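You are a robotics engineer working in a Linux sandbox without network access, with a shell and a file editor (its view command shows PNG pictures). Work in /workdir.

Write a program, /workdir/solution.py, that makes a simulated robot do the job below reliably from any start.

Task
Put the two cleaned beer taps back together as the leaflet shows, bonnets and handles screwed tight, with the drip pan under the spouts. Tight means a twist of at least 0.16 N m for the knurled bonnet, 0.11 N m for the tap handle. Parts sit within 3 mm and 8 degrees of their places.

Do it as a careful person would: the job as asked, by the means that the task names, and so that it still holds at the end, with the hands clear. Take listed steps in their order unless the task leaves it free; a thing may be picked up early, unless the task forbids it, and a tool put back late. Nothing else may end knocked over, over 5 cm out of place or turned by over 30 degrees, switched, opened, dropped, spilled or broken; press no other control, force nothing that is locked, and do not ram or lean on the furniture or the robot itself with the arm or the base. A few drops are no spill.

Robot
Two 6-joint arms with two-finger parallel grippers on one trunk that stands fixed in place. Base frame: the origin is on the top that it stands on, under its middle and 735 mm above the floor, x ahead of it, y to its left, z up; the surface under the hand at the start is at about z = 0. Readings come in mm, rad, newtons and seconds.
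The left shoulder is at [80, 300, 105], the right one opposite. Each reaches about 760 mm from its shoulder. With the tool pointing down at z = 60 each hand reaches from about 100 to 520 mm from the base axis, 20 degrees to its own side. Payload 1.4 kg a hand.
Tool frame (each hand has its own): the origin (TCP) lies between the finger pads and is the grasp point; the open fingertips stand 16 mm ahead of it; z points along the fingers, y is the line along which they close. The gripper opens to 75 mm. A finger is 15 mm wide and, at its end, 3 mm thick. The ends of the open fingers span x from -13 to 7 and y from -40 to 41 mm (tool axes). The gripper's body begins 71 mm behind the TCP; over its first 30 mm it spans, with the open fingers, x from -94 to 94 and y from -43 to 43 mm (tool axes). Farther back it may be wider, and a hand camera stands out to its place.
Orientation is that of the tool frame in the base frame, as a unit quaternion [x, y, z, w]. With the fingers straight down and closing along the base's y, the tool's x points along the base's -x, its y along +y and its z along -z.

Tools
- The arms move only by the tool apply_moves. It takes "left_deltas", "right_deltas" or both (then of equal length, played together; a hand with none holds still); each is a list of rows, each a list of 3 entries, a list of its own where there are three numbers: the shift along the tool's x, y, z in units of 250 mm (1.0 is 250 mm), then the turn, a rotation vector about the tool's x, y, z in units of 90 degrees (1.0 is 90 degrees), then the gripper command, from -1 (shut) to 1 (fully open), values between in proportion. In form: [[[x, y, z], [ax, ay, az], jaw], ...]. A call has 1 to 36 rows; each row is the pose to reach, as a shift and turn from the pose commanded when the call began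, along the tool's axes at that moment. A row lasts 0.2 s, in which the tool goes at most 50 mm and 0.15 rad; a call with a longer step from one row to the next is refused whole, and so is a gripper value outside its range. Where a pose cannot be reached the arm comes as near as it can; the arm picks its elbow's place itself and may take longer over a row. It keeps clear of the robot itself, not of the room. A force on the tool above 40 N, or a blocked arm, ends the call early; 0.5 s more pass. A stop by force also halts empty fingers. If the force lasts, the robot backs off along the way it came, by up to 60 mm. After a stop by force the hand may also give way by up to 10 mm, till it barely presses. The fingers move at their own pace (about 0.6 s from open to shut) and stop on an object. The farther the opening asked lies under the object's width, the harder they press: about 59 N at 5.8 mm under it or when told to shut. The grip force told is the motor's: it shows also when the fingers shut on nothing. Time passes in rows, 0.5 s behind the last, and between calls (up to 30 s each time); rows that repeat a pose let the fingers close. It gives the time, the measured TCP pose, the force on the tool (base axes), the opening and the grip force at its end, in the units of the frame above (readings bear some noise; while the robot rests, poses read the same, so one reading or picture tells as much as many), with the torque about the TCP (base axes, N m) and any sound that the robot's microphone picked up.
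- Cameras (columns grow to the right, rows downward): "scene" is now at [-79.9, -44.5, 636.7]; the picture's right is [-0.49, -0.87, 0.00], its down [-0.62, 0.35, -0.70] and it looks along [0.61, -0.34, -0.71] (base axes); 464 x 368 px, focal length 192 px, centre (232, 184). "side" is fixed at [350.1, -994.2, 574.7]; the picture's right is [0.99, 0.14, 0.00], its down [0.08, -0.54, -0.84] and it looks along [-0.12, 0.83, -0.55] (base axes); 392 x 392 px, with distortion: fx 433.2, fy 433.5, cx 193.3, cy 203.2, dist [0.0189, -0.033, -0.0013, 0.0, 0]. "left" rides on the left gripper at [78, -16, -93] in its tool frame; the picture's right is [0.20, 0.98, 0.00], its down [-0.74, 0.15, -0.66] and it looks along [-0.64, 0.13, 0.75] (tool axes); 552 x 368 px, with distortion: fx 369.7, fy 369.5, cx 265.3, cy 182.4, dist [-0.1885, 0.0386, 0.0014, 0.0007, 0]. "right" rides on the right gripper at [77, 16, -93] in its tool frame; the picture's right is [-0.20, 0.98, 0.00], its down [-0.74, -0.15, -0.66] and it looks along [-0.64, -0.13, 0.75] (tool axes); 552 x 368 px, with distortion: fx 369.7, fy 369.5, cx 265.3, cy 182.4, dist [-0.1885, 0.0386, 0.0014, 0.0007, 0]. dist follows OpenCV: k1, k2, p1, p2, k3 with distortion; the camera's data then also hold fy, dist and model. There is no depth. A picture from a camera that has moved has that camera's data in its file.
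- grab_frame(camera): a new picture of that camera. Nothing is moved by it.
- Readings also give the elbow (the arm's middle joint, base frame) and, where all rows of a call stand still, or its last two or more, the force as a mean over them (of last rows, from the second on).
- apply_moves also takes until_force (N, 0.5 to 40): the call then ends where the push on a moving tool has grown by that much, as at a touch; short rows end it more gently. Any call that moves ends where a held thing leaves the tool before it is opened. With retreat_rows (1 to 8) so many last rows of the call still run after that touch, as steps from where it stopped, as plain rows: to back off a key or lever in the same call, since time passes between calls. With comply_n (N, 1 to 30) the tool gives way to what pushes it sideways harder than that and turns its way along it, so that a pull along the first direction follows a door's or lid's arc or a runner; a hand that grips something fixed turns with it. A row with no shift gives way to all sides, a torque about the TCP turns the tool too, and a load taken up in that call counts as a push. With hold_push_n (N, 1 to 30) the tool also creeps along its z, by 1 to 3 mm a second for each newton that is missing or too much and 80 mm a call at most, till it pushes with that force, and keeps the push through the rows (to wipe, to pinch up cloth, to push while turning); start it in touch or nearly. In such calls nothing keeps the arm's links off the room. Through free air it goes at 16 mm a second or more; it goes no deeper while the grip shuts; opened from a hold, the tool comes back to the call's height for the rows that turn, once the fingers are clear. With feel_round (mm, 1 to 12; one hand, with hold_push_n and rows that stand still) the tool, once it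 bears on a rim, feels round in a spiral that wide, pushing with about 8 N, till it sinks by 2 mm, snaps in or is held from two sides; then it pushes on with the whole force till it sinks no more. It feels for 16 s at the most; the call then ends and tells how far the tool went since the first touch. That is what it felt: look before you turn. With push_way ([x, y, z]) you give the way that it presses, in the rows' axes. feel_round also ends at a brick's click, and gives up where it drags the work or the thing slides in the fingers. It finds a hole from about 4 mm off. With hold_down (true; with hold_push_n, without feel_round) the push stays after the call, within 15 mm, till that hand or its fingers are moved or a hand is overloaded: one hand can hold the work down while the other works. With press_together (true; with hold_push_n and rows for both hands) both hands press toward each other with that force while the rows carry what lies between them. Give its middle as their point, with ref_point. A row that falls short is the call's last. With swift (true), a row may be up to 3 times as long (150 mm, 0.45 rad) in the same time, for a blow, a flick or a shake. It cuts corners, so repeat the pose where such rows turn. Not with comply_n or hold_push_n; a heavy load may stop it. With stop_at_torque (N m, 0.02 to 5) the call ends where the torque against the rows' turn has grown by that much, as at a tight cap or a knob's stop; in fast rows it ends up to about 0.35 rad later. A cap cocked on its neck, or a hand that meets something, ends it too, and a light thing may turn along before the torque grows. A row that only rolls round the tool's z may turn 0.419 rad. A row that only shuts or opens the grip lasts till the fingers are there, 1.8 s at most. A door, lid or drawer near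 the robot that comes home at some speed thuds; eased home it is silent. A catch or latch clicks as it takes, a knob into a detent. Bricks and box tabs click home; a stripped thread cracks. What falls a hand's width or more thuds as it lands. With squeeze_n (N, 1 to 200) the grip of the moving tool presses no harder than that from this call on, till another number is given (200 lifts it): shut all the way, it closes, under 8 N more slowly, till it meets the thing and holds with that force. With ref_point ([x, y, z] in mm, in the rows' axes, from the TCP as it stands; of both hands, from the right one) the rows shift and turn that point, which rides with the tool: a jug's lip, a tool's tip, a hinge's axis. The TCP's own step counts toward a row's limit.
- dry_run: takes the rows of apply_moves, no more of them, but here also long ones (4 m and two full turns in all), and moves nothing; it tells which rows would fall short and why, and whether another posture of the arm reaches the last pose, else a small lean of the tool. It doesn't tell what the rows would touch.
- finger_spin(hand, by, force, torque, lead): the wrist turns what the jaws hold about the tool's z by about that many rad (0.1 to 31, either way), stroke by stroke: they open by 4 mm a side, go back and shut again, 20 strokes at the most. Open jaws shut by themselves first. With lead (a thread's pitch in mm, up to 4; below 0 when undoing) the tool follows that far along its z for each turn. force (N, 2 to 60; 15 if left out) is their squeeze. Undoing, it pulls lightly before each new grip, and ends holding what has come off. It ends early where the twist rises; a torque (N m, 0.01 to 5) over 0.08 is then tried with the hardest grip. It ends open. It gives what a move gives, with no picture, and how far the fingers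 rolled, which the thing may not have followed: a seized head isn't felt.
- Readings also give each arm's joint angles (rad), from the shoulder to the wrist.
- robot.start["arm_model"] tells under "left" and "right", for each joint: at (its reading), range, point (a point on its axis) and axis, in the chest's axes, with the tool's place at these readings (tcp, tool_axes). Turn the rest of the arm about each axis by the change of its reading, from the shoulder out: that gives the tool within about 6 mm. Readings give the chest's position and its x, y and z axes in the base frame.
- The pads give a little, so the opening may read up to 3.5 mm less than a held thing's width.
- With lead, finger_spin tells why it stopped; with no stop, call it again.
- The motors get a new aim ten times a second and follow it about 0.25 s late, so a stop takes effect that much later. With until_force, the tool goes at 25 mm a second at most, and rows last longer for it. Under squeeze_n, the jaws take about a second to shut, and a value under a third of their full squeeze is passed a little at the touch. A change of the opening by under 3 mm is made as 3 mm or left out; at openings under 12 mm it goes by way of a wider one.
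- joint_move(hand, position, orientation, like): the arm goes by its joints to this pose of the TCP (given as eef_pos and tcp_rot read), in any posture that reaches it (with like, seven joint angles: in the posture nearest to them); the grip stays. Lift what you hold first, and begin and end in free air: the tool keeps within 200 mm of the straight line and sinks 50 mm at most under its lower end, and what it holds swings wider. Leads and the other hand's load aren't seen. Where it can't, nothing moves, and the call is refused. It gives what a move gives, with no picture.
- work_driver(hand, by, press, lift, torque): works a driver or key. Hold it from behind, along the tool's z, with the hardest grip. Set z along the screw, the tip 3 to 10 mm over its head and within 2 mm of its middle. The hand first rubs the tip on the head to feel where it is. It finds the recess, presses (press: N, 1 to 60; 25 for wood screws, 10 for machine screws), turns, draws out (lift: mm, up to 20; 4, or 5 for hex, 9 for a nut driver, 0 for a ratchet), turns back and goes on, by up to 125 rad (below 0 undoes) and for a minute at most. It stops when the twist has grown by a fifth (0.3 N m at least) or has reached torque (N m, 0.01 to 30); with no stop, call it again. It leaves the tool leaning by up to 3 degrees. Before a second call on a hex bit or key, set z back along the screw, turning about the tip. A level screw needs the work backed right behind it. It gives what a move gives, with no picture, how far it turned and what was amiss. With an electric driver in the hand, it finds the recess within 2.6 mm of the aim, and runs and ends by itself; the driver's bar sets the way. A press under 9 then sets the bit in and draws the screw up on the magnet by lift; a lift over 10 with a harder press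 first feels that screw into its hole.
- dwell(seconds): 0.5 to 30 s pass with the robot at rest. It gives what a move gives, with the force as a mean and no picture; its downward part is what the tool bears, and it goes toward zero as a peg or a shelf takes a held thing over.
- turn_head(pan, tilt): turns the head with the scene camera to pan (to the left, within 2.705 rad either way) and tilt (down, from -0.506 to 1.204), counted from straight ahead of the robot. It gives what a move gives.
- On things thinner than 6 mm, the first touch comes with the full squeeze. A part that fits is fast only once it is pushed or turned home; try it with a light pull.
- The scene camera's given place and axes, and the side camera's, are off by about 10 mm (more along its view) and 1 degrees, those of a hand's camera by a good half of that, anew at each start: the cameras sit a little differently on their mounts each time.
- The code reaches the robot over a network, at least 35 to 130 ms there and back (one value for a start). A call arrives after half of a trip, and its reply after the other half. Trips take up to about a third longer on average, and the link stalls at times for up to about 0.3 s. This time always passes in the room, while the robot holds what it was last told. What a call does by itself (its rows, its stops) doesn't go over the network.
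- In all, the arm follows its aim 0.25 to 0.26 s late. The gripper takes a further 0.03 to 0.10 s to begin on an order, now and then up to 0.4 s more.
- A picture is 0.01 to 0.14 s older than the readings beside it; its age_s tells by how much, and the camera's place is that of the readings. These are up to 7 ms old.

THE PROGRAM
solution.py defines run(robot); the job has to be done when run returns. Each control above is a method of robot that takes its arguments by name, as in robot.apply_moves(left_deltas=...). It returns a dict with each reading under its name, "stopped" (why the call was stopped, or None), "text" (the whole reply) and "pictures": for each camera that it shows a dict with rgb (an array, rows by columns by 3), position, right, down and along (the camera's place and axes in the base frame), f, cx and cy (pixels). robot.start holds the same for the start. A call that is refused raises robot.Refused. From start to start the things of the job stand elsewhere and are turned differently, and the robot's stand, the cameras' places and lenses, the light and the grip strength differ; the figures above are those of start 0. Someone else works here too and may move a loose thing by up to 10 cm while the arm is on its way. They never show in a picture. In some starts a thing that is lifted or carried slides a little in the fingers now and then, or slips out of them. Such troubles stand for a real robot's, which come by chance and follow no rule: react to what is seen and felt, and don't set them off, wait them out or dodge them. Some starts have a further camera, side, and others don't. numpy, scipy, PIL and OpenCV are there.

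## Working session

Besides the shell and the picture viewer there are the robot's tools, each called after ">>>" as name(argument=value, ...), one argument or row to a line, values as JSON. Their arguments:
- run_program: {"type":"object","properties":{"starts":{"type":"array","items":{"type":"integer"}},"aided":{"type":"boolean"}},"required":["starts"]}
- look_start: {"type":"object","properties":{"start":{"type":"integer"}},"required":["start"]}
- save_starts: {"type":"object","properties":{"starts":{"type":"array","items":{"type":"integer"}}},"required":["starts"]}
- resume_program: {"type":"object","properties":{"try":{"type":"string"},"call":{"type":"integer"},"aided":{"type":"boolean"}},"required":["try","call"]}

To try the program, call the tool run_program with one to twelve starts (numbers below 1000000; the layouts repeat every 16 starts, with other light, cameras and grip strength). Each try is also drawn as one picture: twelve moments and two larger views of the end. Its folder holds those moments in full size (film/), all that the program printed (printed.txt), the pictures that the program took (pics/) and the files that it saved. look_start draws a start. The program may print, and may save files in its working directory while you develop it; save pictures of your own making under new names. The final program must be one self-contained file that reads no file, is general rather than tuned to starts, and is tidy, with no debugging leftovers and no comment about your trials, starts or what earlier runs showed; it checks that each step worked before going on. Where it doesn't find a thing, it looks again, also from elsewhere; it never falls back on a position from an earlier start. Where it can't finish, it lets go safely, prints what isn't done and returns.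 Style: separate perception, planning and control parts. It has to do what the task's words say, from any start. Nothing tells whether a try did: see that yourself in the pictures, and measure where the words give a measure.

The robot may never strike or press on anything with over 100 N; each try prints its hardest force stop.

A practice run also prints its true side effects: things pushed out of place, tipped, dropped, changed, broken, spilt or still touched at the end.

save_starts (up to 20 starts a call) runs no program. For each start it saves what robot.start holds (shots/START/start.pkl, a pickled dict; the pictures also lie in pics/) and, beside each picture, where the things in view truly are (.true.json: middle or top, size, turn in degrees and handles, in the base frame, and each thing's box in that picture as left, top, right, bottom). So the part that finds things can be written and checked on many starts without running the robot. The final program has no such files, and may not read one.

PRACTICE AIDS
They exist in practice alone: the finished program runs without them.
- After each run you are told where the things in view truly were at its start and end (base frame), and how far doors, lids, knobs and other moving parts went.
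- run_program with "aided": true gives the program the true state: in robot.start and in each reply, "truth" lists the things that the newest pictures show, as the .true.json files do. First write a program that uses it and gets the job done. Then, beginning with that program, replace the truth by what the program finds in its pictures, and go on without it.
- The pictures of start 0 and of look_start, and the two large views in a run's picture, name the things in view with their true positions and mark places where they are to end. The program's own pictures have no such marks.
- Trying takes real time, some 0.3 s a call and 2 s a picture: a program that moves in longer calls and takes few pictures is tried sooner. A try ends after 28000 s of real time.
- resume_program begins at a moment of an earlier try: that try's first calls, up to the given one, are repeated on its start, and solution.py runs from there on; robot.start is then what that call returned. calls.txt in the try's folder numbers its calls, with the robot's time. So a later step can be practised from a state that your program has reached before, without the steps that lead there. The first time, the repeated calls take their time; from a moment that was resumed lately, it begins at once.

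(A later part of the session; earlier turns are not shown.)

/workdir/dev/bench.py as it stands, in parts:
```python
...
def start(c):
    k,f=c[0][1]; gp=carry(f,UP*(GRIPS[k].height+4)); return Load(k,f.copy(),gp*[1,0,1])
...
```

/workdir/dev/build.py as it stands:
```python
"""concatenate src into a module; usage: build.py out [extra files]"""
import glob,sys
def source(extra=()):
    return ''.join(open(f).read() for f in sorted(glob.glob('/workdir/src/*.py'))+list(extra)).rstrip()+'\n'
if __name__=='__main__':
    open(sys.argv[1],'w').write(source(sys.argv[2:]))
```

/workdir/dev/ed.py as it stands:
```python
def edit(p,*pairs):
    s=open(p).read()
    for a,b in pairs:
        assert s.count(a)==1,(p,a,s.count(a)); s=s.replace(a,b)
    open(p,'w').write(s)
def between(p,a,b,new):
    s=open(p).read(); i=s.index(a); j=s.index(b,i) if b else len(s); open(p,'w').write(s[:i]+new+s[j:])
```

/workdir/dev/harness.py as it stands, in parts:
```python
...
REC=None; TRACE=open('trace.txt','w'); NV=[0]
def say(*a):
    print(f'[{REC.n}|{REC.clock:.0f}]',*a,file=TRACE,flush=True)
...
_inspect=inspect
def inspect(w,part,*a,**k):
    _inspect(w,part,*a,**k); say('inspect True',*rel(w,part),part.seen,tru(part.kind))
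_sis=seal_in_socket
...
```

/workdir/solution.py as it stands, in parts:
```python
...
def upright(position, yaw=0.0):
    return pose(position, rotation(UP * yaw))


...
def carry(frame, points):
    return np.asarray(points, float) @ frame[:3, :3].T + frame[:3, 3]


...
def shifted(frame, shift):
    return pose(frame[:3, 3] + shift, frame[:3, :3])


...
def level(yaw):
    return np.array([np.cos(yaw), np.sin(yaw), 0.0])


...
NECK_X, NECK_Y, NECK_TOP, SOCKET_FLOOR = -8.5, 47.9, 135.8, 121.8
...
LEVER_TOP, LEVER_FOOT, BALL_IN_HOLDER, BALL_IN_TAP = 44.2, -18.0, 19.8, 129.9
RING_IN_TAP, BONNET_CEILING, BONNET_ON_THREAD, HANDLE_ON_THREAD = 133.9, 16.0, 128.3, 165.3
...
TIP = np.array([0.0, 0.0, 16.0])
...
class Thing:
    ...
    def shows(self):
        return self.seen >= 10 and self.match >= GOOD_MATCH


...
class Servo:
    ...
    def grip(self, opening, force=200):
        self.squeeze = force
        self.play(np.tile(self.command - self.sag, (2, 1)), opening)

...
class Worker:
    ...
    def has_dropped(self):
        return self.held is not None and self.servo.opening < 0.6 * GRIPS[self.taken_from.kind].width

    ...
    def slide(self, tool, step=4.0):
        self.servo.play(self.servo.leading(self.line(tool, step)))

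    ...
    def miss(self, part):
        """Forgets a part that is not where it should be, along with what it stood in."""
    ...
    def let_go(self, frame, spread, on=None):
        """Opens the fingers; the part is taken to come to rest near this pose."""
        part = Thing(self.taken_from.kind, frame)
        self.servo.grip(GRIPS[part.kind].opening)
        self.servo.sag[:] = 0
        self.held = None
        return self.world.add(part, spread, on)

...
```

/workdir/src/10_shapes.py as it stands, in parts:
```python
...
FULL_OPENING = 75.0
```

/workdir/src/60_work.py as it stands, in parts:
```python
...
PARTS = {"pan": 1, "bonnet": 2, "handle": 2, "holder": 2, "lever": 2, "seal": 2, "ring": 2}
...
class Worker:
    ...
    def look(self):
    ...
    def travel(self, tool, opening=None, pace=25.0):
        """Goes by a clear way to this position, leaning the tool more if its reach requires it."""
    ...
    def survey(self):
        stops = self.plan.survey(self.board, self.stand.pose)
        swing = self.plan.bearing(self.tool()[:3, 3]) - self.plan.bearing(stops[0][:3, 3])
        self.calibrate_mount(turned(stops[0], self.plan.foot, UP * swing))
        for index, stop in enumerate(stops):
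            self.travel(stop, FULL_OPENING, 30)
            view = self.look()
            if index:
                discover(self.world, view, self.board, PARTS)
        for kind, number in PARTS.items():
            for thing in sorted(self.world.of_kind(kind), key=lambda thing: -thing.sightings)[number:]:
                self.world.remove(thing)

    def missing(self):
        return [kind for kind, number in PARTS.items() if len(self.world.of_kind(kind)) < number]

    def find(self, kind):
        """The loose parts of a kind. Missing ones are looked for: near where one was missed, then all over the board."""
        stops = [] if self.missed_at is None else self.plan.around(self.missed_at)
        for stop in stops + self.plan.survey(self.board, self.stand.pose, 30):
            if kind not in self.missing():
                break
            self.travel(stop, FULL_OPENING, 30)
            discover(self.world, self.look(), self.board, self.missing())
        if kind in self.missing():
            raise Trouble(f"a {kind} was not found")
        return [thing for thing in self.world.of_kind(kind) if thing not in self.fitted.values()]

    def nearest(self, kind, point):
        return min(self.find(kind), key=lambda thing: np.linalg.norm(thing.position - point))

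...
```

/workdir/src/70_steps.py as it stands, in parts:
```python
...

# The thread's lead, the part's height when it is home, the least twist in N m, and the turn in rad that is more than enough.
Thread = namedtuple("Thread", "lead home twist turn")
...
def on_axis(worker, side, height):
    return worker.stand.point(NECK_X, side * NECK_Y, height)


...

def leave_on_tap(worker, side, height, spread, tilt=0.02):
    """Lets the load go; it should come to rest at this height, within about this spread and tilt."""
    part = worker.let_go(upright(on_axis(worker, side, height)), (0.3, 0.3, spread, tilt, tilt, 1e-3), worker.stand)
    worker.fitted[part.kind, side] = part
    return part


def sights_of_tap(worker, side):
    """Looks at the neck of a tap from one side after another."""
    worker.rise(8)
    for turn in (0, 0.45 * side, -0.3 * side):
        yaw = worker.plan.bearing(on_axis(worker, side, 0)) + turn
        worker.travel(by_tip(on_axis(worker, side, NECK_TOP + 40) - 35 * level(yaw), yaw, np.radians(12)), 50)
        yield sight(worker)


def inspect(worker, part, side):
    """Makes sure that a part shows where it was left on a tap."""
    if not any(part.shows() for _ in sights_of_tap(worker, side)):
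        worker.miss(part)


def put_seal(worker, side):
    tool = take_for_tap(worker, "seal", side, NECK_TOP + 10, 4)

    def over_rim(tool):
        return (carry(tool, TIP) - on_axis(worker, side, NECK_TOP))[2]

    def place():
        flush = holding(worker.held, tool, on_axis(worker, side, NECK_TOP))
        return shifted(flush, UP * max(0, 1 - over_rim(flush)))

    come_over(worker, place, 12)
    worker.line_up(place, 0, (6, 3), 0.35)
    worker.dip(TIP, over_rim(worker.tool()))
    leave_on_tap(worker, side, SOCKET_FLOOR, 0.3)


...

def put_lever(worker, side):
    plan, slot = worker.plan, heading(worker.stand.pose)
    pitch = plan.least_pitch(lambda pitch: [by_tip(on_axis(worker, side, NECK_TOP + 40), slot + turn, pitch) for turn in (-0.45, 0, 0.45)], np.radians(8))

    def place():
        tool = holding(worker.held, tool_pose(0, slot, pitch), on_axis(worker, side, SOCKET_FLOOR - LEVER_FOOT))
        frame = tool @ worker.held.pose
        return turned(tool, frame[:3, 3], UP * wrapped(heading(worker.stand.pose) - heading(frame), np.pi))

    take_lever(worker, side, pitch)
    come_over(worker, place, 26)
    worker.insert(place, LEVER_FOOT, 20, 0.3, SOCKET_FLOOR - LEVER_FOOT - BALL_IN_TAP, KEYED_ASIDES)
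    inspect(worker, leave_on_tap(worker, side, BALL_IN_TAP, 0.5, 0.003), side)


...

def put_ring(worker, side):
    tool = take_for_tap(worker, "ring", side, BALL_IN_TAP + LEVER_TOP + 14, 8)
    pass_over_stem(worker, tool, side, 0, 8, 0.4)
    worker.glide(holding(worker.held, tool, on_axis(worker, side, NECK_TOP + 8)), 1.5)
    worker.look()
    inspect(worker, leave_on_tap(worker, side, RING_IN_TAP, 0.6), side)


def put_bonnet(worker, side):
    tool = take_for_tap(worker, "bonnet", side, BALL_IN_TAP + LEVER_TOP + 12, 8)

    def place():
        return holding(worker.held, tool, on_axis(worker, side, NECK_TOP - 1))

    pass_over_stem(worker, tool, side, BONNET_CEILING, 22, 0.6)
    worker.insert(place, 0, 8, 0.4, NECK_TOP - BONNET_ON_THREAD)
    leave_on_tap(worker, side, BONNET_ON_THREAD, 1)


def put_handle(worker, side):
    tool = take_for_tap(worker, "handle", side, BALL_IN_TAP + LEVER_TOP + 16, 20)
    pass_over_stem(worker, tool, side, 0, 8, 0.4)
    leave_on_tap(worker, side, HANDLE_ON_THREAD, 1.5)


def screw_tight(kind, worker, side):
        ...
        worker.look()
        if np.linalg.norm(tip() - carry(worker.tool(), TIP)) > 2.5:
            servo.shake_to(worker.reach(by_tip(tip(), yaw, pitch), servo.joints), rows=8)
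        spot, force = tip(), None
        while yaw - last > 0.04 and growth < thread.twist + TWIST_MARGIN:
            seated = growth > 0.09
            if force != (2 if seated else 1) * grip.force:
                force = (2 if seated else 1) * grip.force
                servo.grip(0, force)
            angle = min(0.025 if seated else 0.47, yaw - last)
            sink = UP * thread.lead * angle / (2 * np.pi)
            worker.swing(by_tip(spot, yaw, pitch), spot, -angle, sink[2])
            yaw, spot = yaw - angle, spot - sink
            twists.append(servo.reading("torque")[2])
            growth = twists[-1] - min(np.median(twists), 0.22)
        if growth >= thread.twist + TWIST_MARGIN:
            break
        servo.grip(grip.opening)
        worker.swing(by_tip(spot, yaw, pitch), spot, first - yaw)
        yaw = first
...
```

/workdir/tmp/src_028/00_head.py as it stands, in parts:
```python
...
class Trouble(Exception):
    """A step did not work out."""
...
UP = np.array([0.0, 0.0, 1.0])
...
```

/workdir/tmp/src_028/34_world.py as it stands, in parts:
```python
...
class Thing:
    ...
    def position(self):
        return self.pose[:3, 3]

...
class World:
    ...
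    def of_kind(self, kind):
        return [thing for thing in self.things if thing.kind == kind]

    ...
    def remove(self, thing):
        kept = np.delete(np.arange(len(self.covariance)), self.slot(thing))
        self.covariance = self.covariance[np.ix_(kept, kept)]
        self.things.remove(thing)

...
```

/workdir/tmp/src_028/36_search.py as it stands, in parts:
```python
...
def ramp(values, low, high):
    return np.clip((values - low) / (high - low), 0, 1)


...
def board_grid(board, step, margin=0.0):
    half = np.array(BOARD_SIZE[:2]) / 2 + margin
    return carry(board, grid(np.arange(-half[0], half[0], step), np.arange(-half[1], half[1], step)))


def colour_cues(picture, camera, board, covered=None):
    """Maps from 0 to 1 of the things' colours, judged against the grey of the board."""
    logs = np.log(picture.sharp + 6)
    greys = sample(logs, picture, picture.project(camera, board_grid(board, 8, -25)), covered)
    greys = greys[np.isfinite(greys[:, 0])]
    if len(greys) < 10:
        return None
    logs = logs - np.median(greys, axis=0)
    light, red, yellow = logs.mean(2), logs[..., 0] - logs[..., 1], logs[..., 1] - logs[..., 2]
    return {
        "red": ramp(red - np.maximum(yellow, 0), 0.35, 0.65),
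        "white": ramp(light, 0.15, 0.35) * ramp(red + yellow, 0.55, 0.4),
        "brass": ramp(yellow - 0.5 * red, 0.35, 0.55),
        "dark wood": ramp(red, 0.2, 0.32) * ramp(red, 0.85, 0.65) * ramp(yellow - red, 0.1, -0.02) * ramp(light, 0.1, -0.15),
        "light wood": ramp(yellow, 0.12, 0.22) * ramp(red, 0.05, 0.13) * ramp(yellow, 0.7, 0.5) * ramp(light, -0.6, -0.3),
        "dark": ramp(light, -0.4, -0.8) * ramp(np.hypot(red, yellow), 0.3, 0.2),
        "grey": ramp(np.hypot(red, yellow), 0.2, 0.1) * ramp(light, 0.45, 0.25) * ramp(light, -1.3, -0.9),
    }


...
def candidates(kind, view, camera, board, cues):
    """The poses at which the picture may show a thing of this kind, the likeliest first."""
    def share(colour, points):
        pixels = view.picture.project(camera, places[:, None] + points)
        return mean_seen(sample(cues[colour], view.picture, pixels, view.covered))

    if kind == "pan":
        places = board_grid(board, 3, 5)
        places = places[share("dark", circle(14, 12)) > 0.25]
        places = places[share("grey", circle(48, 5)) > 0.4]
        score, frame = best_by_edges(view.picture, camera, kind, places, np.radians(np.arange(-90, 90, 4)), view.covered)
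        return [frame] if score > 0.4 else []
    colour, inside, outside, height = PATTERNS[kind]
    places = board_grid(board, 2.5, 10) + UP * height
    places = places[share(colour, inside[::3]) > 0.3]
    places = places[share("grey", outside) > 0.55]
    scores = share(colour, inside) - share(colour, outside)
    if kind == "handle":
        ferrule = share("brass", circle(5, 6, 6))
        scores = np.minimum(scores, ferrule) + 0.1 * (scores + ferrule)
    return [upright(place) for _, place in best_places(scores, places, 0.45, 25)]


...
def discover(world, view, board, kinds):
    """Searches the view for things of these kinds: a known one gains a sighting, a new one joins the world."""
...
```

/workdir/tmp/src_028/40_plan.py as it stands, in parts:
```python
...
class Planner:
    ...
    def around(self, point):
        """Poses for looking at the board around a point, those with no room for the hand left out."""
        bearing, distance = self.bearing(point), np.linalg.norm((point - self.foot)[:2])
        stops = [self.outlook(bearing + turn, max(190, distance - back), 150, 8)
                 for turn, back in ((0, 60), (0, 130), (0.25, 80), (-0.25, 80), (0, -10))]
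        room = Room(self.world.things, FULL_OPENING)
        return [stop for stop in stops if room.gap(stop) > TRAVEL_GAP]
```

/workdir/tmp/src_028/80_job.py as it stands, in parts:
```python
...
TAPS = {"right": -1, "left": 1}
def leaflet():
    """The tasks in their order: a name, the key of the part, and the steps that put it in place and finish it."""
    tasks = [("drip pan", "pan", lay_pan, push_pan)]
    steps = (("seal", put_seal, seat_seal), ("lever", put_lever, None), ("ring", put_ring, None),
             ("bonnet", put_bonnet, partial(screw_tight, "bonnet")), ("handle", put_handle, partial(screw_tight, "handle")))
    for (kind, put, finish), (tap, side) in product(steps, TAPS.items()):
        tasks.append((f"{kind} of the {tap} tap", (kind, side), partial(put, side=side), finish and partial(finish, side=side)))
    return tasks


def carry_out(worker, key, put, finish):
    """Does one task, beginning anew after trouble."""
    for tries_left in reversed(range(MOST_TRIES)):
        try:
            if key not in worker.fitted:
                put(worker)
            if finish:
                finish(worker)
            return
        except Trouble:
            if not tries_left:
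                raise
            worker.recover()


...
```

```bash
cd /workdir && export PYTHONPATH=$PYTHONPATH:dev && python - <<'E'
from ed import *
edit('src/36_search.py',
('''ramp(yellow, 0.12, 0.22) * ramp(red, 0.05, 0.13) * ramp(yellow, 0.7, 0.5) * ramp(light, -0.6, -0.3)''','''ramp(yellow, 0.1, 0.18) * ramp(red, 0.05, 0.11) * ramp(red + yellow, 0.7, 0.55) * ramp(light, -1.05, -0.8)'''))
E
grep -h SURVEY runs/028*/trace.txt | python -c "
import sys,re
for l in sys.stdin: print(' '.join(f'{k[:3]}{p[0]},{p[1]}:{n}' for k,p,n in sorted(eval(l[l.index('SURVEY')+7:].replace('np.int64','')))[:-1]))"; grep -n "TROUBLE" runs/027_start60/* 2>/dev/null | head -3; ls runs/027_start60 | head; cat runs/027_start60/printed.txt | head -20
```

```text
bon352,-509:7 bon357,-28:6 han432,-470:5 han437,-69:5 hol348,-429:6 hol351,-108:3 lev348,-428:7 lev351,-108:6 pan341,-579:5 rin271,-492:6 rin277,-42:5 sea272,-427:4 sea276,-107:5
bon353,-18:7 bon358,-499:7 han433,-57:5 han438,-457:4 hol349,-98:3 hol352,-418:6 lev349,-98:6 lev352,-418:7 pan349,-569:5 rin274,-33:5 rin278,-483:6 sea274,-98:6 sea277,-418:4
bon341,-512:7 bon357,-31:5 han422,-474:5 han436,-74:5 hol339,-431:6 hol350,-111:3 lev339,-431:7 lev350,-111:6 pan328,-582:5 rin261,-494:6 rin277,-43:5 sea264,-428:4 sea274,-109:4
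bon353,-502:7 bon354,-20:6 han433,-462:5 han434,-60:6 hol348,-421:7 hol349,-100:2 lev348,-421:8 lev349,-100:6 pan342,-572:5 rin272,-485:6 rin273,-35:4 sea273,-420:4 sea274,-100:4
bon356,-507:7 bon360,-25:6 han437,-467:6 han440,-66:5 hol352,-426:7 hol355,-105:2 lev352,-426:8 lev355,-105:5 pan345,-577:5 rin276,-491:7 rin279,-39:4 sea277,-425:4 sea279,-105:5
bon347,-16:5 bon350,-498:7 han428,-56:5 han430,-457:5 hol343,-97:2 hol345,-417:6 lev343,-97:6 lev345,-417:7 pan340,-568:5 rin267,-33:4 rin269,-482:4 sea267,-98:4 sea269,-417:4
bon364,-14:5 bon369,-495:7 han444,-53:4 han449,-454:5 hol360,-94:3 hol363,-415:8 lev360,-94:6 lev363,-415:8 pan359,-566:5 rin284,-30:6 rin288,-480:7 sea285,-95:6 sea287,-415:4
bon357,-18:6 bon360,-499:7 han437,-58:6 han440,-459:6 hol353,-98:2 hol355,-419:8 lev353,-98:6 lev355,-419:8 pan350,-570:5 rin277,-34:4 rin280,-484:6 sea278,-99:6 sea279,-419:4
bon368,-19:6 bon371,-500:7 han448,-59:6 han450,-459:5 hol365,-420:8 hol520,-234:1 lev365,-420:8 lev520,-234:1 pan361,-570:5 rin288,-35:4 rin290,-485:6 sea288,-100:6 sea290,-420:4
bon367,-13:5 bon374,-495:7 han448,-52:4 han454,-454:5 hol363,-93:1 hol368,-414:8 lev363,-93:6 lev367,-414:8 pan364,-566:5 rin287,-30:6 rin293,-480:7 sea288,-95:6 sea292,-414:3
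bon355,-505:7 bon355,-24:6 han435,-465:5 han435,-64:4 hol350,-424:7 hol350,-104:2 lev350,-424:8 lev350,-104:6 pan345,-575:5 rin275,-489:7 rin275,-39:4 sea274,-104:5 sea275,-424:4
calls.txt
film
film.png
pics
printed.txt
solution.py
Stopped because the seal is not in the fingers. Not done: seal of the left tap, lever of the right tap, lever of the left tap, ring of the right tap, ring of the left tap, bonnet of the right tap, bonnet of the left tap, handle of the right tap, handle of the left tap.
```

```bash
cd /workdir && export PYTHONPATH=$PYTHONPATH:dev && python - <<'E'
from ed import *
edit('src/36_search.py',
('''    places = board_grid(board, 2.5, 10) + UP * height
''','''    places = board_grid(board, 2.5, -15 if kind == "holder" else 10) + UP * height
'''))
edit('src/60_work.py',
('''        for kind, number in PARTS.items():
            for thing in sorted(self.world.of_kind(kind), key=lambda thing: -thing.sightings)[number:]:
                self.world.remove(thing)
''','''        for kind, number in PARTS.items():
            for rank, thing in enumerate(sorted(self.world.of_kind(kind), key=lambda thing: -thing.sightings)):
                if rank >= number or thing.sightings < 2:
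                    self.world.remove(thing)
        self.search(PARTS)
'''))
between('src/60_work.py','    def find(self','    def nearest(self','''    def search(self, kinds):
        """Looks on while things of these kinds are missing: near where one was missed, then all over the board."""
        stops = [] if self.missed_at is None else self.plan.around(self.missed_at)
        for stop in stops + self.plan.survey(self.board, self.stand.pose, 30):
            sought = self.missing()
            if not set(sought) & set(kinds):
                return
            self.travel(stop, FULL_OPENING, 30)
            discover(self.world, self.look(), self.board, ["holder"] * ("lever" in sought) + sought)

    def find(self, kind):
        """The loose parts of a kind."""
        self.search([kind])
        if kind in self.missing():
            raise Trouble(f"a {kind} was not found")
        return [thing for thing in self.world.of_kind(kind) if thing not in self.fitted.values()]

''')
E
cat > dev/h3.py <<'E'
from replay import *
from multiprocessing import Pool
def one(run):
    w,_=survey(run,False)
    return run+' '+' '.join(f'{t.kind[:3]}{t.position[1]:.0f}:{t.sightings}' for t in sorted(w.world.things[1:],key=lambda t:t.kind) if t.kind in('holder','lever') or t.sightings<4)+f' n={len(w.world.things)}'
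with Pool(2) as p:
    for r in p.map(one,sys.argv[1:]): print(r)
E
time python dev/h3.py $(ls runs | grep -E '^02[68]')
```

```text
026_start19 hol-419:7 hol-98:6 lev-419:7 lev-98:6 n=14
026_start20 hol-413:8 hol-92:5 lev-413:8 lev-92:6 n=14
026_start22 hol-422:7 hol-101:7 lev-422:6 lev-101:7 sea-422:3 n=14
026_start24 hol-421:8 hol-100:6 lev-421:8 lev-100:6 n=14
026_start27 hol-428:7 hol-107:8 lev-427:7 lev-107:7 n=14
026_start29 hol-98:6 hol-418:7 lev-98:6 lev-418:8 rin-105:2 n=15
026_start30 hol-418:8 hol-96:5 lev-417:8 lev-97:5 sea-417:3 n=14
028_start28 hol-427:6 hol-106:6 lev-427:7 lev-106:6 n=14
028_start31 hol-419:6 hol-98:8 lev-419:7 lev-98:6 n=14
028_start32 hol-430:6 hol-109:8 lev-430:7 lev-109:6 n=14
028_start33 hol-419:7 hol-98:6 lev-418:8 lev-98:6 n=14
028_start34 hol-426:7 hol-105:6 lev-426:8 lev-105:5 n=14
028_start35 hol-97:5 hol-417:6 lev-97:6 lev-417:7 n=14
028_start36 hol-93:6 hol-414:8 lev-93:6 lev-414:8 n=14
028_start39 hol-98:5 hol-419:8 lev-98:6 lev-419:8 n=14
028_start40 hol-421:8 hol-100:6 lev-420:8 lev-100:6 n=14
028_start46 hol-416:8 hol-95:7 lev-415:8 lev-95:6 sea-416:3 n=14
028_start60 hol-424:7 hol-104:5 lev-424:8 lev-104:6 n=14
real	4m36.808s
user	7m11.088s
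sys	0m2.806s
```

```bash
cd /workdir && cat dev/e9.py dev/e8.py | head -60; grep -l getcwd dev/*.py; cat dev/fake.py | head -50
```

```text
def main(robot):
    w=restore('024_start14','seal1'); sync(w)
    s=max(w.world.of_kind('seal'),key=lambda t:t.position[1]); w.world.remove(s)
    w.fitted['seal',1]=w.world.add(Thing('seal',upright(on_axis(w,1,SOCKET_FLOOR))),(.3,.3,.3,.02,.02,.001),w.stand); w.servo.jaw=50
    go_on(w,'seal1')
def main(robot):
    w=restore('020_start2','htight'); S=w.servo; sync(w); w.taken_from=None
    h=by_y(w,'handle',True)[0]; w.fitted={('handle',-1):h}; S.grip(46)
    screw_tight(w,'handle',-1); say(*rel(w,h),tru('handle'))
    c=on_axis(w,-1,h.position[2]+40); b=w.plan.bearing(c); start=by_tip(c,b+0.6,np.radians(28))
    w.travel(start,46,10); w.settle(start,TIP,1,1); a=0
    for force,steps in ((200,16),):
        S.grip(0,force)
        for i in range(steps):
            w.swing(turned(start,c,-UP*a),c,-0.05); a+=0.05; st(w,f'f{force} a{a:.2f}','handle')
    S.grip(42); w.look(); st(w,'open','handle','lever','bonnet')
"""kinematic dry run of solution.py's main from a checkpoint (no pictures)"""
import sys,pickle,os,numpy as np
os.makedirs('/workdir/tmp/fake',exist_ok=True); os.chdir('/workdir/tmp/fake'); sys.path.insert(0,'/workdir')
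import solution as M
from scipy.spatial.transform import Rotation
class Fake:
    Refused=Exception
    def __init__(s): s.start={}; s.t=0
    def apply_moves(s,right_deltas,**k):
        S=W.servo; T0=S.chain.forward(S.command)[0]; last=T0; q=S.command
        for r in right_deltas:
            T=T0@M.pose(np.array(r[0])*250,M.rotation(np.array(r[1])*np.pi/2)); d=M.twist_between(last,T); assert np.linalg.norm(d[:3])<50 and np.linalg.norm(d[3:])<.15,d; last=T
        q=S.chain.solve(T,q); q=np.clip(S.joints,q-M.FRICTION,q+M.FRICTION) if np.abs(q-S.joints).max()>.03 else q; T=S.chain.forward(q)[0]; s.t+=.2*len(right_deltas)+.5; o=(r[2]+1)*37.5
        return {'text':'','stopped':None,'clock':s.t,'right_eef_pos':T[:3,3],'right_tcp_rot':Rotation.from_matrix(T[:3,:3]).as_quat(),'right_joint angles':np.insert(q,2,0),'right_opening':o if o>1 else 17,'right_finger_force':0,'right_ft_force':np.zeros(3),'right_torque':np.zeros(3)}
M.REC=M.Rec(Fake()); W=M.restore(sys.argv[1],sys.argv[2]); W.riders=getattr(W,'riders',[]); W.held=getattr(W,'held',None); W.servo.chain.high[2]=M.ELBOW_LIMIT
M.Worker.look=lambda w,*a:None; M.tongue_scores=lambda v,m,l,y:np.cos(2*(y-TY.pop(0))); TY=[1.57]*3+[0]*99
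w=W; exec(sys.argv[3],dict(vars(M),w=W)); print('ok',M.REC.n,M.REC.clock)
```

```bash
cd /workdir && cat runs/026*/trace.txt | grep -oE "grip \(0, [0-9]+\) [0-9.]+" | awk '{k=$3" "int($4/4); n[k]++; if(!(k in lo)||$4<lo[k])lo[k]=$4; if($4>hi[k])hi[k]=$4} END{for(k in n)print k,n[k],lo[k],hi[k]}' | sort -n
```

```text
8) 4 14 16.6 17.2
12) 4 14 16.6 16.9
20) 1 21 6.7 7.0
20) 8 143 33.6 34.8
24) 5 51 22.8 23.9
24) 6 180 24.0 25.7
25) 12 7 49.6 49.7
40) 8 13 32.4 34.6
48) 5 9 23.0 23.8
48) 6 4 24.0 24.9
```

```bash
cd /workdir && export PYTHONPATH=$PYTHONPATH:dev && python - <<'E'
from ed import *
between('src/70_steps.py','def leave_on_tap','def sights_of_tap','''def put_on_tap(bring, worker, side):
    """Brings a part to a tap and lets it go. One that leaves the fingers early, right over the tap, may have landed well all the same."""
    try:
        bring(worker, side)
    except Trouble:
        if not worker.has_dropped() or np.linalg.norm((carry(worker.tool(), TIP) - on_axis(worker, side, 0))[:2]) > 25:
            raise
    kind = worker.taken_from.kind
    height, spread, tilt = RESTS[kind]
    worker.fitted[kind, side] = worker.let_go(upright(on_axis(worker, side, height)), (0.3, 0.3, spread, tilt, tilt, 1e-3), worker.stand)


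''')
between('src/70_steps.py','def inspect','def put_seal','''def inspect(kind, worker, side):
    """Makes sure that a part shows where it was left on a tap."""
    part = worker.fitted[kind, side]
    if not any(part.shows() for _ in sights_of_tap(worker, side)):
        worker.miss(part)


''')
edit('src/70_steps.py',
('''# The thread's lead,''','''# How high a part comes to rest when it is let go on a tap, and by how much that height and its tilt may be off.
RESTS = {"seal": (SOCKET_FLOOR, 0.3, 0.02), "lever": (BALL_IN_TAP, 0.5, 0.003), "ring": (RING_IN_TAP, 0.6, 0.02),
         "bonnet": (BONNET_ON_THREAD, 1.0, 0.02), "handle": (HANDLE_ON_THREAD, 1.5, 0.02)}

# The thread's lead,'''),
('def put_seal','def bring_seal'),('def put_lever','def bring_lever'),('def put_ring','def bring_ring'),('def put_bonnet','def bring_bonnet'),('def put_handle','def bring_handle'),
('    leave_on_tap(worker, side, SOCKET_FLOOR, 0.3)\n',''),
('    inspect(worker, leave_on_tap(worker, side, BALL_IN_TAP, 0.5, 0.003), side)\n',''),
('    inspect(worker, leave_on_tap(worker, side, RING_IN_TAP, 0.6), side)\n',''),
('    leave_on_tap(worker, side, BONNET_ON_THREAD, 1)\n',''),
('    leave_on_tap(worker, side, HANDLE_ON_THREAD, 1.5)\n',''),
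('''                servo.grip(0, force)
''','''                servo.grip(0, force)
                if servo.opening < grip.width - 5:
                    worker.miss(part)
'''))
between('src/80_job.py','    steps = (("seal"','    return tasks','''    steps = (("seal", bring_seal, seat_seal),
             ("lever", bring_lever, partial(inspect, "lever")),
             ("ring", bring_ring, partial(inspect, "ring")),
             ("bonnet", bring_bonnet, partial(screw_tight, "bonnet")),
             ("handle", bring_handle, partial(screw_tight, "handle")))
    for (kind, bring, finish), (tap, side) in product(steps, TAPS.items()):
        tasks.append((f"{kind} of the {tap} tap", (kind, side), partial(put_on_tap, bring, side=side), partial(finish, side=side)))
''')
edit('src/80_job.py',('''            if finish:
                finish(worker)
''','''            finish(worker)
'''))
edit('dev/harness.py',('''def inspect(w,part,*a,**k):
    _inspect(w,part,*a,**k); say(''','''def inspect(kind,w,side):
    _inspect(kind,w,side); part=w.fitted[kind,side]; say('''))
E
cat > dev/e10.py <<'E'

# forced drops and forced put-backs, by start number
import os
START=int(os.getcwd().split('start')[-1]) if 'start' in os.getcwd() else int(sum(np.asarray(REC.start['pictures']['right']['rgb'])[::7,::7].ravel().tolist())) if REC else -1
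_tft=take_for_tap; SEEN={}
def take_for_tap(w,kind,side,*a):
    tool=_tft(w,kind,side,*a); SEEN[kind,side]=SEEN.get((kind,side),0)+1
    mode=int(np.asarray(REC.start['pictures']['right']['rgb']).sum())%2
    if SEEN[kind,side]==1:
        rng=np.random.default_rng(REC.n+int(w.tool()[0,3]*1000))
        if kind in('seal','ring') and (mode or side==1):
            w.slide(shifted(w.tool(),level(rng.uniform(0,6.28))*rng.uniform(5,28))); say('FORCED DROP',kind)
            w.servo.grip(32); w.servo.grip(0,20); w.look()
        else:
            say('FORCED PUT BACK',kind); raise Trouble('forced')
    return tool
E
sed -i '/^START=/d;/^import os/d' dev/e10.py
python dev/build.py solution.py dev/harness.py dev/noscrew.py dev/e10.py && python -c "import ast;ast.parse(open('solution.py').read())"
```

```text
(no output)
```

>>> run_program(
  starts=[28,39,40,41,43,45,47,48],
  aided=true,
)

```text
start 28: the program ran to its end; ended at 234 s after 163 calls; force stops 0; side effects: none; picture: runs/029_start28/film.png
truly, at the start (base frame, mm): tap seal middle [280.0, -100.0, 19.0], turned -90.0 degrees; tap lever middle [355.0, -101.0, 42.0], turned -90.0 degrees; bearing ring middle [280.0, -35.0, 20.0], turned -90.0 degrees; tap seal middle [280.0, -420.0, 19.0], turned -90.0 degrees; tap lever middle [355.0, -421.0, 42.0], turned 0.0 degrees; bearing ring middle [280.0, -485.0, 20.0], turned -90.0 degrees; drip pan middle [350.0, -570.0, 18.0], turned 0.0 degrees; knurled bonnet middle [360.0, -20.0, 19.0], turned -90.0 degrees; tap handle middle [440.0, -61.0, 53.0], turned -90.0 degrees; knurled bonnet middle [360.0, -500.0, 19.0], turned -90.0 degrees; tap handle middle [440.0, -461.0, 53.0], turned -90.0 degrees; wash basket middle [355.0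, 302.0, 50.0], turned 0.0 degrees; tap leaflet middle [653.0, 89.0, 133.0], turned -90.0 degrees; tap board middle [350.0, -261.0, 13.0], turned -90.0 degrees; tap stand middle [378.0, -264.0, 77.0], turned -90.0 degrees; small wooden bin middle [425.0, -790.0, 38.0], turned -90.0 degrees
truly, at the end (base frame, mm): tap seal middle [280.0, -100.0, 19.0], turned -90.0 degrees; tap lever middle [355.0, -101.0, 42.0], turned -90.0 degrees; bearing ring middle [280.0, -35.0, 20.0], turned -90.0 degrees; tap seal middle [280.0, -420.0, 19.0], turned -90.0 degrees; tap lever middle [355.0, -421.0, 42.0], turned 0.0 degrees; bearing ring middle [280.0, -485.0, 20.0], turned -90.0 degrees; drip pan middle [253.0, -268.0, 18.0], turned 90.0 degrees; knurled bonnet middle [360.0, -20.0, 19.0], turned -90.0 degrees; tap handle middle [440.0, -60.0, 53.0], turned -90.0 degrees; knurled bonnet middle [360.0, -500.0, 19.0], turned -90.0 degrees; tap handle middle [440.0, -460.0, 53.0], turned -90.0 degrees; wash basket middle [355.0, 302.0, 50.0], turned 0.0 degrees; tap stand middle [378.0, -264.0, 77.0], turned -90.0 degrees; tap board middle [350.0, -260.0, 13.0], turned -90.0 degrees; tap leaflet middle [653.0, 89.0, 133.0], turned -90.0 degrees
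Stopped because a pan was not found. Not done: drip pan, seal of the right tap, seal of the left tap, lever of the right tap, lever of the left tap, ring of the right tap, ring of the left tap, bonnet of the right tap, bonnet of the left tap, handle of the right tap, handle of the left tap.
real 258 cpu 40 calls 163

start 39: the program ran to its end; ended at 362 s after 201 calls; force stops 0; side effects: none; picture: runs/029_start39/film.png
truly, at the start (base frame, mm): tap lever middle [355.0, -100.0, 42.0], turned -90.0 degrees; bearing ring middle [280.0, -35.0, 20.0], turned -90.0 degrees; tap seal middle [280.0, -420.0, 19.0], turned -90.0 degrees; tap lever middle [355.0, -420.0, 42.0], turned 0.0 degrees; bearing ring middle [280.0, -485.0, 20.0], turned -90.0 degrees; drip pan middle [350.0, -570.0, 18.0], turned 0.0 degrees; knurled bonnet middle [360.0, -20.0, 19.0], turned -90.0 degrees; tap handle middle [440.0, -60.0, 53.0], turned -90.0 degrees; knurled bonnet middle [360.0, -500.0, 19.0], turned -90.0 degrees; tap handle middle [440.0, -460.0, 53.0], turned -90.0 degrees; wash basket middle [355.0, 302.0, 50.0], turned 0.0 degrees; tap board middle [350.0, -260.0, 13.0], turned -90.0 degrees; tap leaflet middle [636.0, 2.0, 133.0], turned -90.0 degrees; tap stand middle [380.0, -260.0, 77.0], turned -90.0 degrees; small wooden bin middle [425.0, -790.0, 38.0], turned -90.0 degrees
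truly, at the end (base frame, mm): tap lever middle [355.0, -100.0, 42.0], turned -90.0 degrees; bearing ring middle [280.0, -35.0, 20.0], turned -90.0 degrees; tap lever middle [355.0, -420.0, 42.0], turned 0.0 degrees; bearing ring middle [280.0, -485.0, 20.0], turned -90.0 degrees; drip pan middle [330.0, -260.0, 32.0], turned 91.0 degrees; knurled bonnet middle [360.0, -20.0, 19.0], turned -90.0 degrees; tap handle middle [440.0, -60.0, 53.0], turned -90.0 degrees; knurled bonnet middle [360.0, -500.0, 19.0], turned -90.0 degrees; tap handle middle [440.0, -460.0, 53.0], turned -90.0 degrees; wash basket middle [355.0, 302.0, 50.0], turned 0.0 degrees; tap stand middle [380.0, -260.0, 77.0], turned -90.0 degrees; tap board middle [350.0, -260.0, 13.0], turned -90.0 degrees; tap leaflet middle [636.0, 2.0, 133.0], turned -90.0 degrees
Stopped because the seal is not in the fingers. Not done: seal of the left tap, lever of the right tap, lever of the left tap, ring of the right tap, ring of the left tap, bonnet of the right tap, bonnet of the left tap, handle of the right tap, handle of the left tap.
real 444 cpu 40 calls 201

start 40: the program ran to its end; ended at 403 s after 220 calls; force stops 0; side effects: none; picture: runs/029_start40/film.png
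truly, at the start (base frame, mm): tap lever middle [355.0, -100.0, 42.0], turned -90.0 degrees; tap seal middle [280.0, -420.0, 19.0], turned -90.0 degrees; tap lever middle [355.0, -420.0, 42.0], turned 0.0 degrees; bearing ring middle [280.0, -485.0, 20.0], turned -90.0 degrees; drip pan middle [350.0, -570.0, 18.0], turned 0.0 degrees; knurled bonnet middle [360.0, -20.0, 19.0], turned -90.0 degrees; tap handle middle [440.0, -60.0, 53.0], turned -90.0 degrees; knurled bonnet middle [360.0, -500.0, 19.0], turned -90.0 degrees; tap handle middle [440.0, -460.0, 53.0], turned -90.0 degrees; wash basket middle [355.0, 302.0, 50.0], turned 0.0 degrees; tap leaflet middle [636.0, 128.0, 133.0], turned -90.0 degrees; tap board middle [350.0, -260.0, 13.0], turned -90.0 degrees; small wooden bin middle [425.0, -790.0, 38.0], turned -90.0 degrees; tap stand middle [380.0, -260.0, 77.0], turned -90.0 degrees
truly, at the end (base frame, mm): tap lever middle [355.0, -100.0, 42.0], turned -89.0 degrees; tap lever middle [355.0, -420.0, 42.0], turned 0.0 degrees; bearing ring middle [280.0, -485.0, 20.0], turned -90.0 degrees; drip pan middle [332.0, -260.0, 32.0], turned 90.0 degrees; knurled bonnet middle [360.0, -20.0, 19.0], turned -90.0 degrees; tap handle middle [440.0, -60.0, 53.0], turned -90.0 degrees; knurled bonnet middle [360.0, -500.0, 19.0], turned -90.0 degrees; tap handle middle [440.0, -460.0, 53.0], turned -90.0 degrees; wash basket middle [355.0, 302.0, 50.0], turned 0.0 degrees; tap stand middle [380.0, -260.0, 77.0], turned -90.0 degrees; tap board middle [350.0, -260.0, 13.0], turned -90.0 degrees; tap leaflet middle [636.0, 128.0, 133.0], turned -90.0 degrees
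Stopped because the seal is not in the fingers. Not done: seal of the left tap, lever of the right tap, lever of the left tap, ring of the right tap, ring of the left tap, bonnet of the right tap, bonnet of the left tap, handle of the right tap, handle of the left tap.
real 631 cpu 44 calls 220

start 41: the simulator could not run this start; take another

start 43: the program ran to its end; ended at 394 s after 214 calls; force stops 0; side effects: none; picture: runs/029_start43/film.png
truly, at the start (base frame, mm): tap lever middle [354.0, -101.0, 42.0], turned -90.0 degrees; tap seal middle [279.0, -421.0, 19.0], turned -90.0 degrees; tap lever middle [354.0, -421.0, 42.0], turned 0.0 degrees; bearing ring middle [279.0, -486.0, 20.0], turned -90.0 degrees; drip pan middle [349.0, -571.0, 18.0], turned 0.0 degrees; knurled bonnet middle [359.0, -21.0, 19.0], turned -90.0 degrees; tap handle middle [439.0, -61.0, 53.0], turned -90.0 degrees; knurled bonnet middle [359.0, -501.0, 19.0], turned -90.0 degrees; tap handle middle [439.0, -461.0, 53.0], turned -90.0 degrees; wash basket middle [355.0, 302.0, 50.0], turned 0.0 degrees; tap leaflet middle [642.0, 47.0, 133.0], turned -86.0 degrees; tap board middle [349.0, -261.0, 13.0], turned -90.0 degrees; tap stand middle [378.0, -264.0, 77.0], turned -90.0 degrees; small wooden bin middle [425.0, -790.0, 38.0], turned -90.0 degrees
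truly, at the end (base frame, mm): tap lever middle [355.0, -101.0, 42.0], turned -90.0 degrees; tap seal middle [369.0, -312.0, 133.0], turned -59.0 degrees; tap lever middle [354.0, -421.0, 42.0], turned 0.0 degrees; bearing ring middle [280.0, -486.0, 20.0], turned -90.0 degrees; drip pan middle [329.0, -264.0, 32.0], turned 90.0 degrees; knurled bonnet middle [360.0, -21.0, 19.0], turned -90.0 degrees; tap handle middle [440.0, -61.0, 53.0], turned -90.0 degrees; knurled bonnet middle [360.0, -501.0, 19.0], turned -90.0 degrees; tap handle middle [439.0, -461.0, 53.0], turned -90.0 degrees; wash basket middle [355.0, 302.0, 50.0], turned 0.0 degrees; tap stand middle [378.0, -264.0, 77.0], turned -90.0 degrees; tap board middle [350.0, -261.0, 13.0], turned -90.0 degrees; tap leaflet middle [642.0, 47.0, 133.0], turned -86.0 degrees
Stopped because the seal is not in the fingers. Not done: seal of the left tap, lever of the right tap, lever of the left tap, ring of the right tap, ring of the left tap, bonnet of the right tap, bonnet of the left tap, handle of the right tap, handle of the left tap.
real 640 cpu 39 calls 214

start 45: the program ran to its end; ended at 395 s after 213 calls; force stops 0; side effects: none; picture: runs/029_start45/film.png
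truly, at the start (base frame, mm): tap lever middle [355.0, -100.0, 42.0], turned -90.0 degrees; bearing ring middle [280.0, -35.0, 20.0], turned -90.0 degrees; tap seal middle [280.0, -420.0, 19.0], turned -90.0 degrees; tap lever middle [355.0, -420.0, 42.0], turned 0.0 degrees; bearing ring middle [280.0, -485.0, 20.0], turned -90.0 degrees; drip pan middle [350.0, -570.0, 18.0], turned 0.0 degrees; knurled bonnet middle [360.0, -20.0, 19.0], turned -90.0 degrees; tap handle middle [440.0, -60.0, 53.0], turned -90.0 degrees; knurled bonnet middle [360.0, -500.0, 19.0], turned -90.0 degrees; tap handle middle [440.0, -460.0, 53.0], turned -90.0 degrees; wash basket middle [355.0, 302.0, 50.0], turned 0.0 degrees; tap leaflet middle [621.0, 25.0, 133.0], turned -91.0 degrees; tap board middle [350.0, -260.0, 13.0], turned -90.0 degrees; tap stand middle [380.0, -260.0, 77.0], turned -90.0 degrees; small wooden bin middle [425.0, -790.0, 38.0], turned -90.0 degrees
truly, at the end (base frame, mm): tap lever middle [355.0, -100.0, 42.0], turned -90.0 degrees; bearing ring middle [280.0, -35.0, 20.0], turned -90.0 degrees; tap seal middle [371.0, -308.0, 133.0], turned -61.0 degrees; tap lever middle [355.0, -420.0, 42.0], turned 0.0 degrees; bearing ring middle [280.0, -485.0, 20.0], turned -90.0 degrees; drip pan middle [331.0, -260.0, 32.0], turned 90.0 degrees; knurled bonnet middle [360.0, -20.0, 19.0], turned -90.0 degrees; tap handle middle [440.0, -60.0, 53.0], turned -90.0 degrees; knurled bonnet middle [360.0, -500.0, 19.0], turned -90.0 degrees; tap handle middle [440.0, -460.0, 53.0], turned -90.0 degrees; wash basket middle [355.0, 302.0, 50.0], turned 0.0 degrees; tap stand middle [380.0, -260.0, 77.0], turned -90.0 degrees; tap board middle [350.0, -260.0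, 13.0], turned -90.0 degrees; tap leaflet middle [621.0, 25.0, 133.0], turned -91.0 degrees
Stopped because the seal is not in the fingers. Not done: seal of the left tap, lever of the right tap, lever of the left tap, ring of the right tap, ring of the left tap, bonnet of the right tap, bonnet of the left tap, handle of the right tap, handle of the left tap.
real 630 cpu 44 calls 213

start 47: the program ran to its end; ended at 384 s after 209 calls; force stops 0; side effects: none; picture: runs/029_start47/film.png
truly, at the start (base frame, mm): tap seal middle [280.0, -100.0, 19.0], turned -90.0 degrees; tap lever middle [355.0, -100.0, 42.0], turned -90.0 degrees; bearing ring middle [280.0, -35.0, 20.0], turned -90.0 degrees; tap seal middle [280.0, -420.0, 19.0], turned -90.0 degrees; tap lever middle [355.0, -420.0, 42.0], turned 0.0 degrees; bearing ring middle [280.0, -485.0, 20.0], turned -90.0 degrees; drip pan middle [350.0, -570.0, 18.0], turned 0.0 degrees; knurled bonnet middle [360.0, -20.0, 19.0], turned -90.0 degrees; tap handle middle [440.0, -60.0, 53.0], turned -90.0 degrees; knurled bonnet middle [360.0, -500.0, 19.0], turned -90.0 degrees; tap handle middle [440.0, -460.0, 53.0], turned -90.0 degrees; wash basket middle [355.0, 302.0, 50.0], turned 0.0 degrees; tap leaflet middle [634.0, 125.0, 133.0], turned -90.0 degrees; tap board middle [350.0, -260.0, 13.0], turned -90.0 degrees; small wooden bin middle [425.0, -790.0, 38.0], turned -90.0 degrees; tap stand middle [380.0, -260.0, 77.0], turned -90.0 degrees
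truly, at the end (base frame, mm): tap seal middle [267.0, -114.0, 11.0], turned -93.0 degrees; tap lever middle [355.0, -100.0, 42.0], turned -90.0 degrees; bearing ring middle [280.0, -35.0, 20.0], turned -90.0 degrees; tap seal middle [372.0, -308.0, 133.0], turned -63.0 degrees; tap lever middle [355.0, -420.0, 42.0], turned 0.0 degrees; bearing ring middle [280.0, -485.0, 20.0], turned -90.0 degrees; drip pan middle [331.0, -261.0, 32.0], turned 90.0 degrees; knurled bonnet middle [360.0, -20.0, 19.0], turned -90.0 degrees; tap handle middle [440.0, -60.0, 53.0], turned -90.0 degrees; knurled bonnet middle [360.0, -500.0, 19.0], turned -90.0 degrees; tap handle middle [440.0, -460.0, 53.0], turned -90.0 degrees; wash basket middle [355.0, 302.0, 50.0], turned 0.0 degrees; tap stand middle [380.0, -260.0, 77.0], turned -90.0 degrees; tap board middle [350.0, -260.0, 13.0], turned -90.0 degrees; tap leaflet middle [634.0, 125.0, 133.0], turned -90.0 degrees
Stopped because the seal is not in the fingers. Not done: seal of the left tap, lever of the right tap, lever of the left tap, ring of the right tap, ring of the left tap, bonnet of the right tap, bonnet of the left tap, handle of the right tap, handle of the left tap.
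real 495 cpu 42 calls 209

start 48: the simulator could not run this start; take another
```

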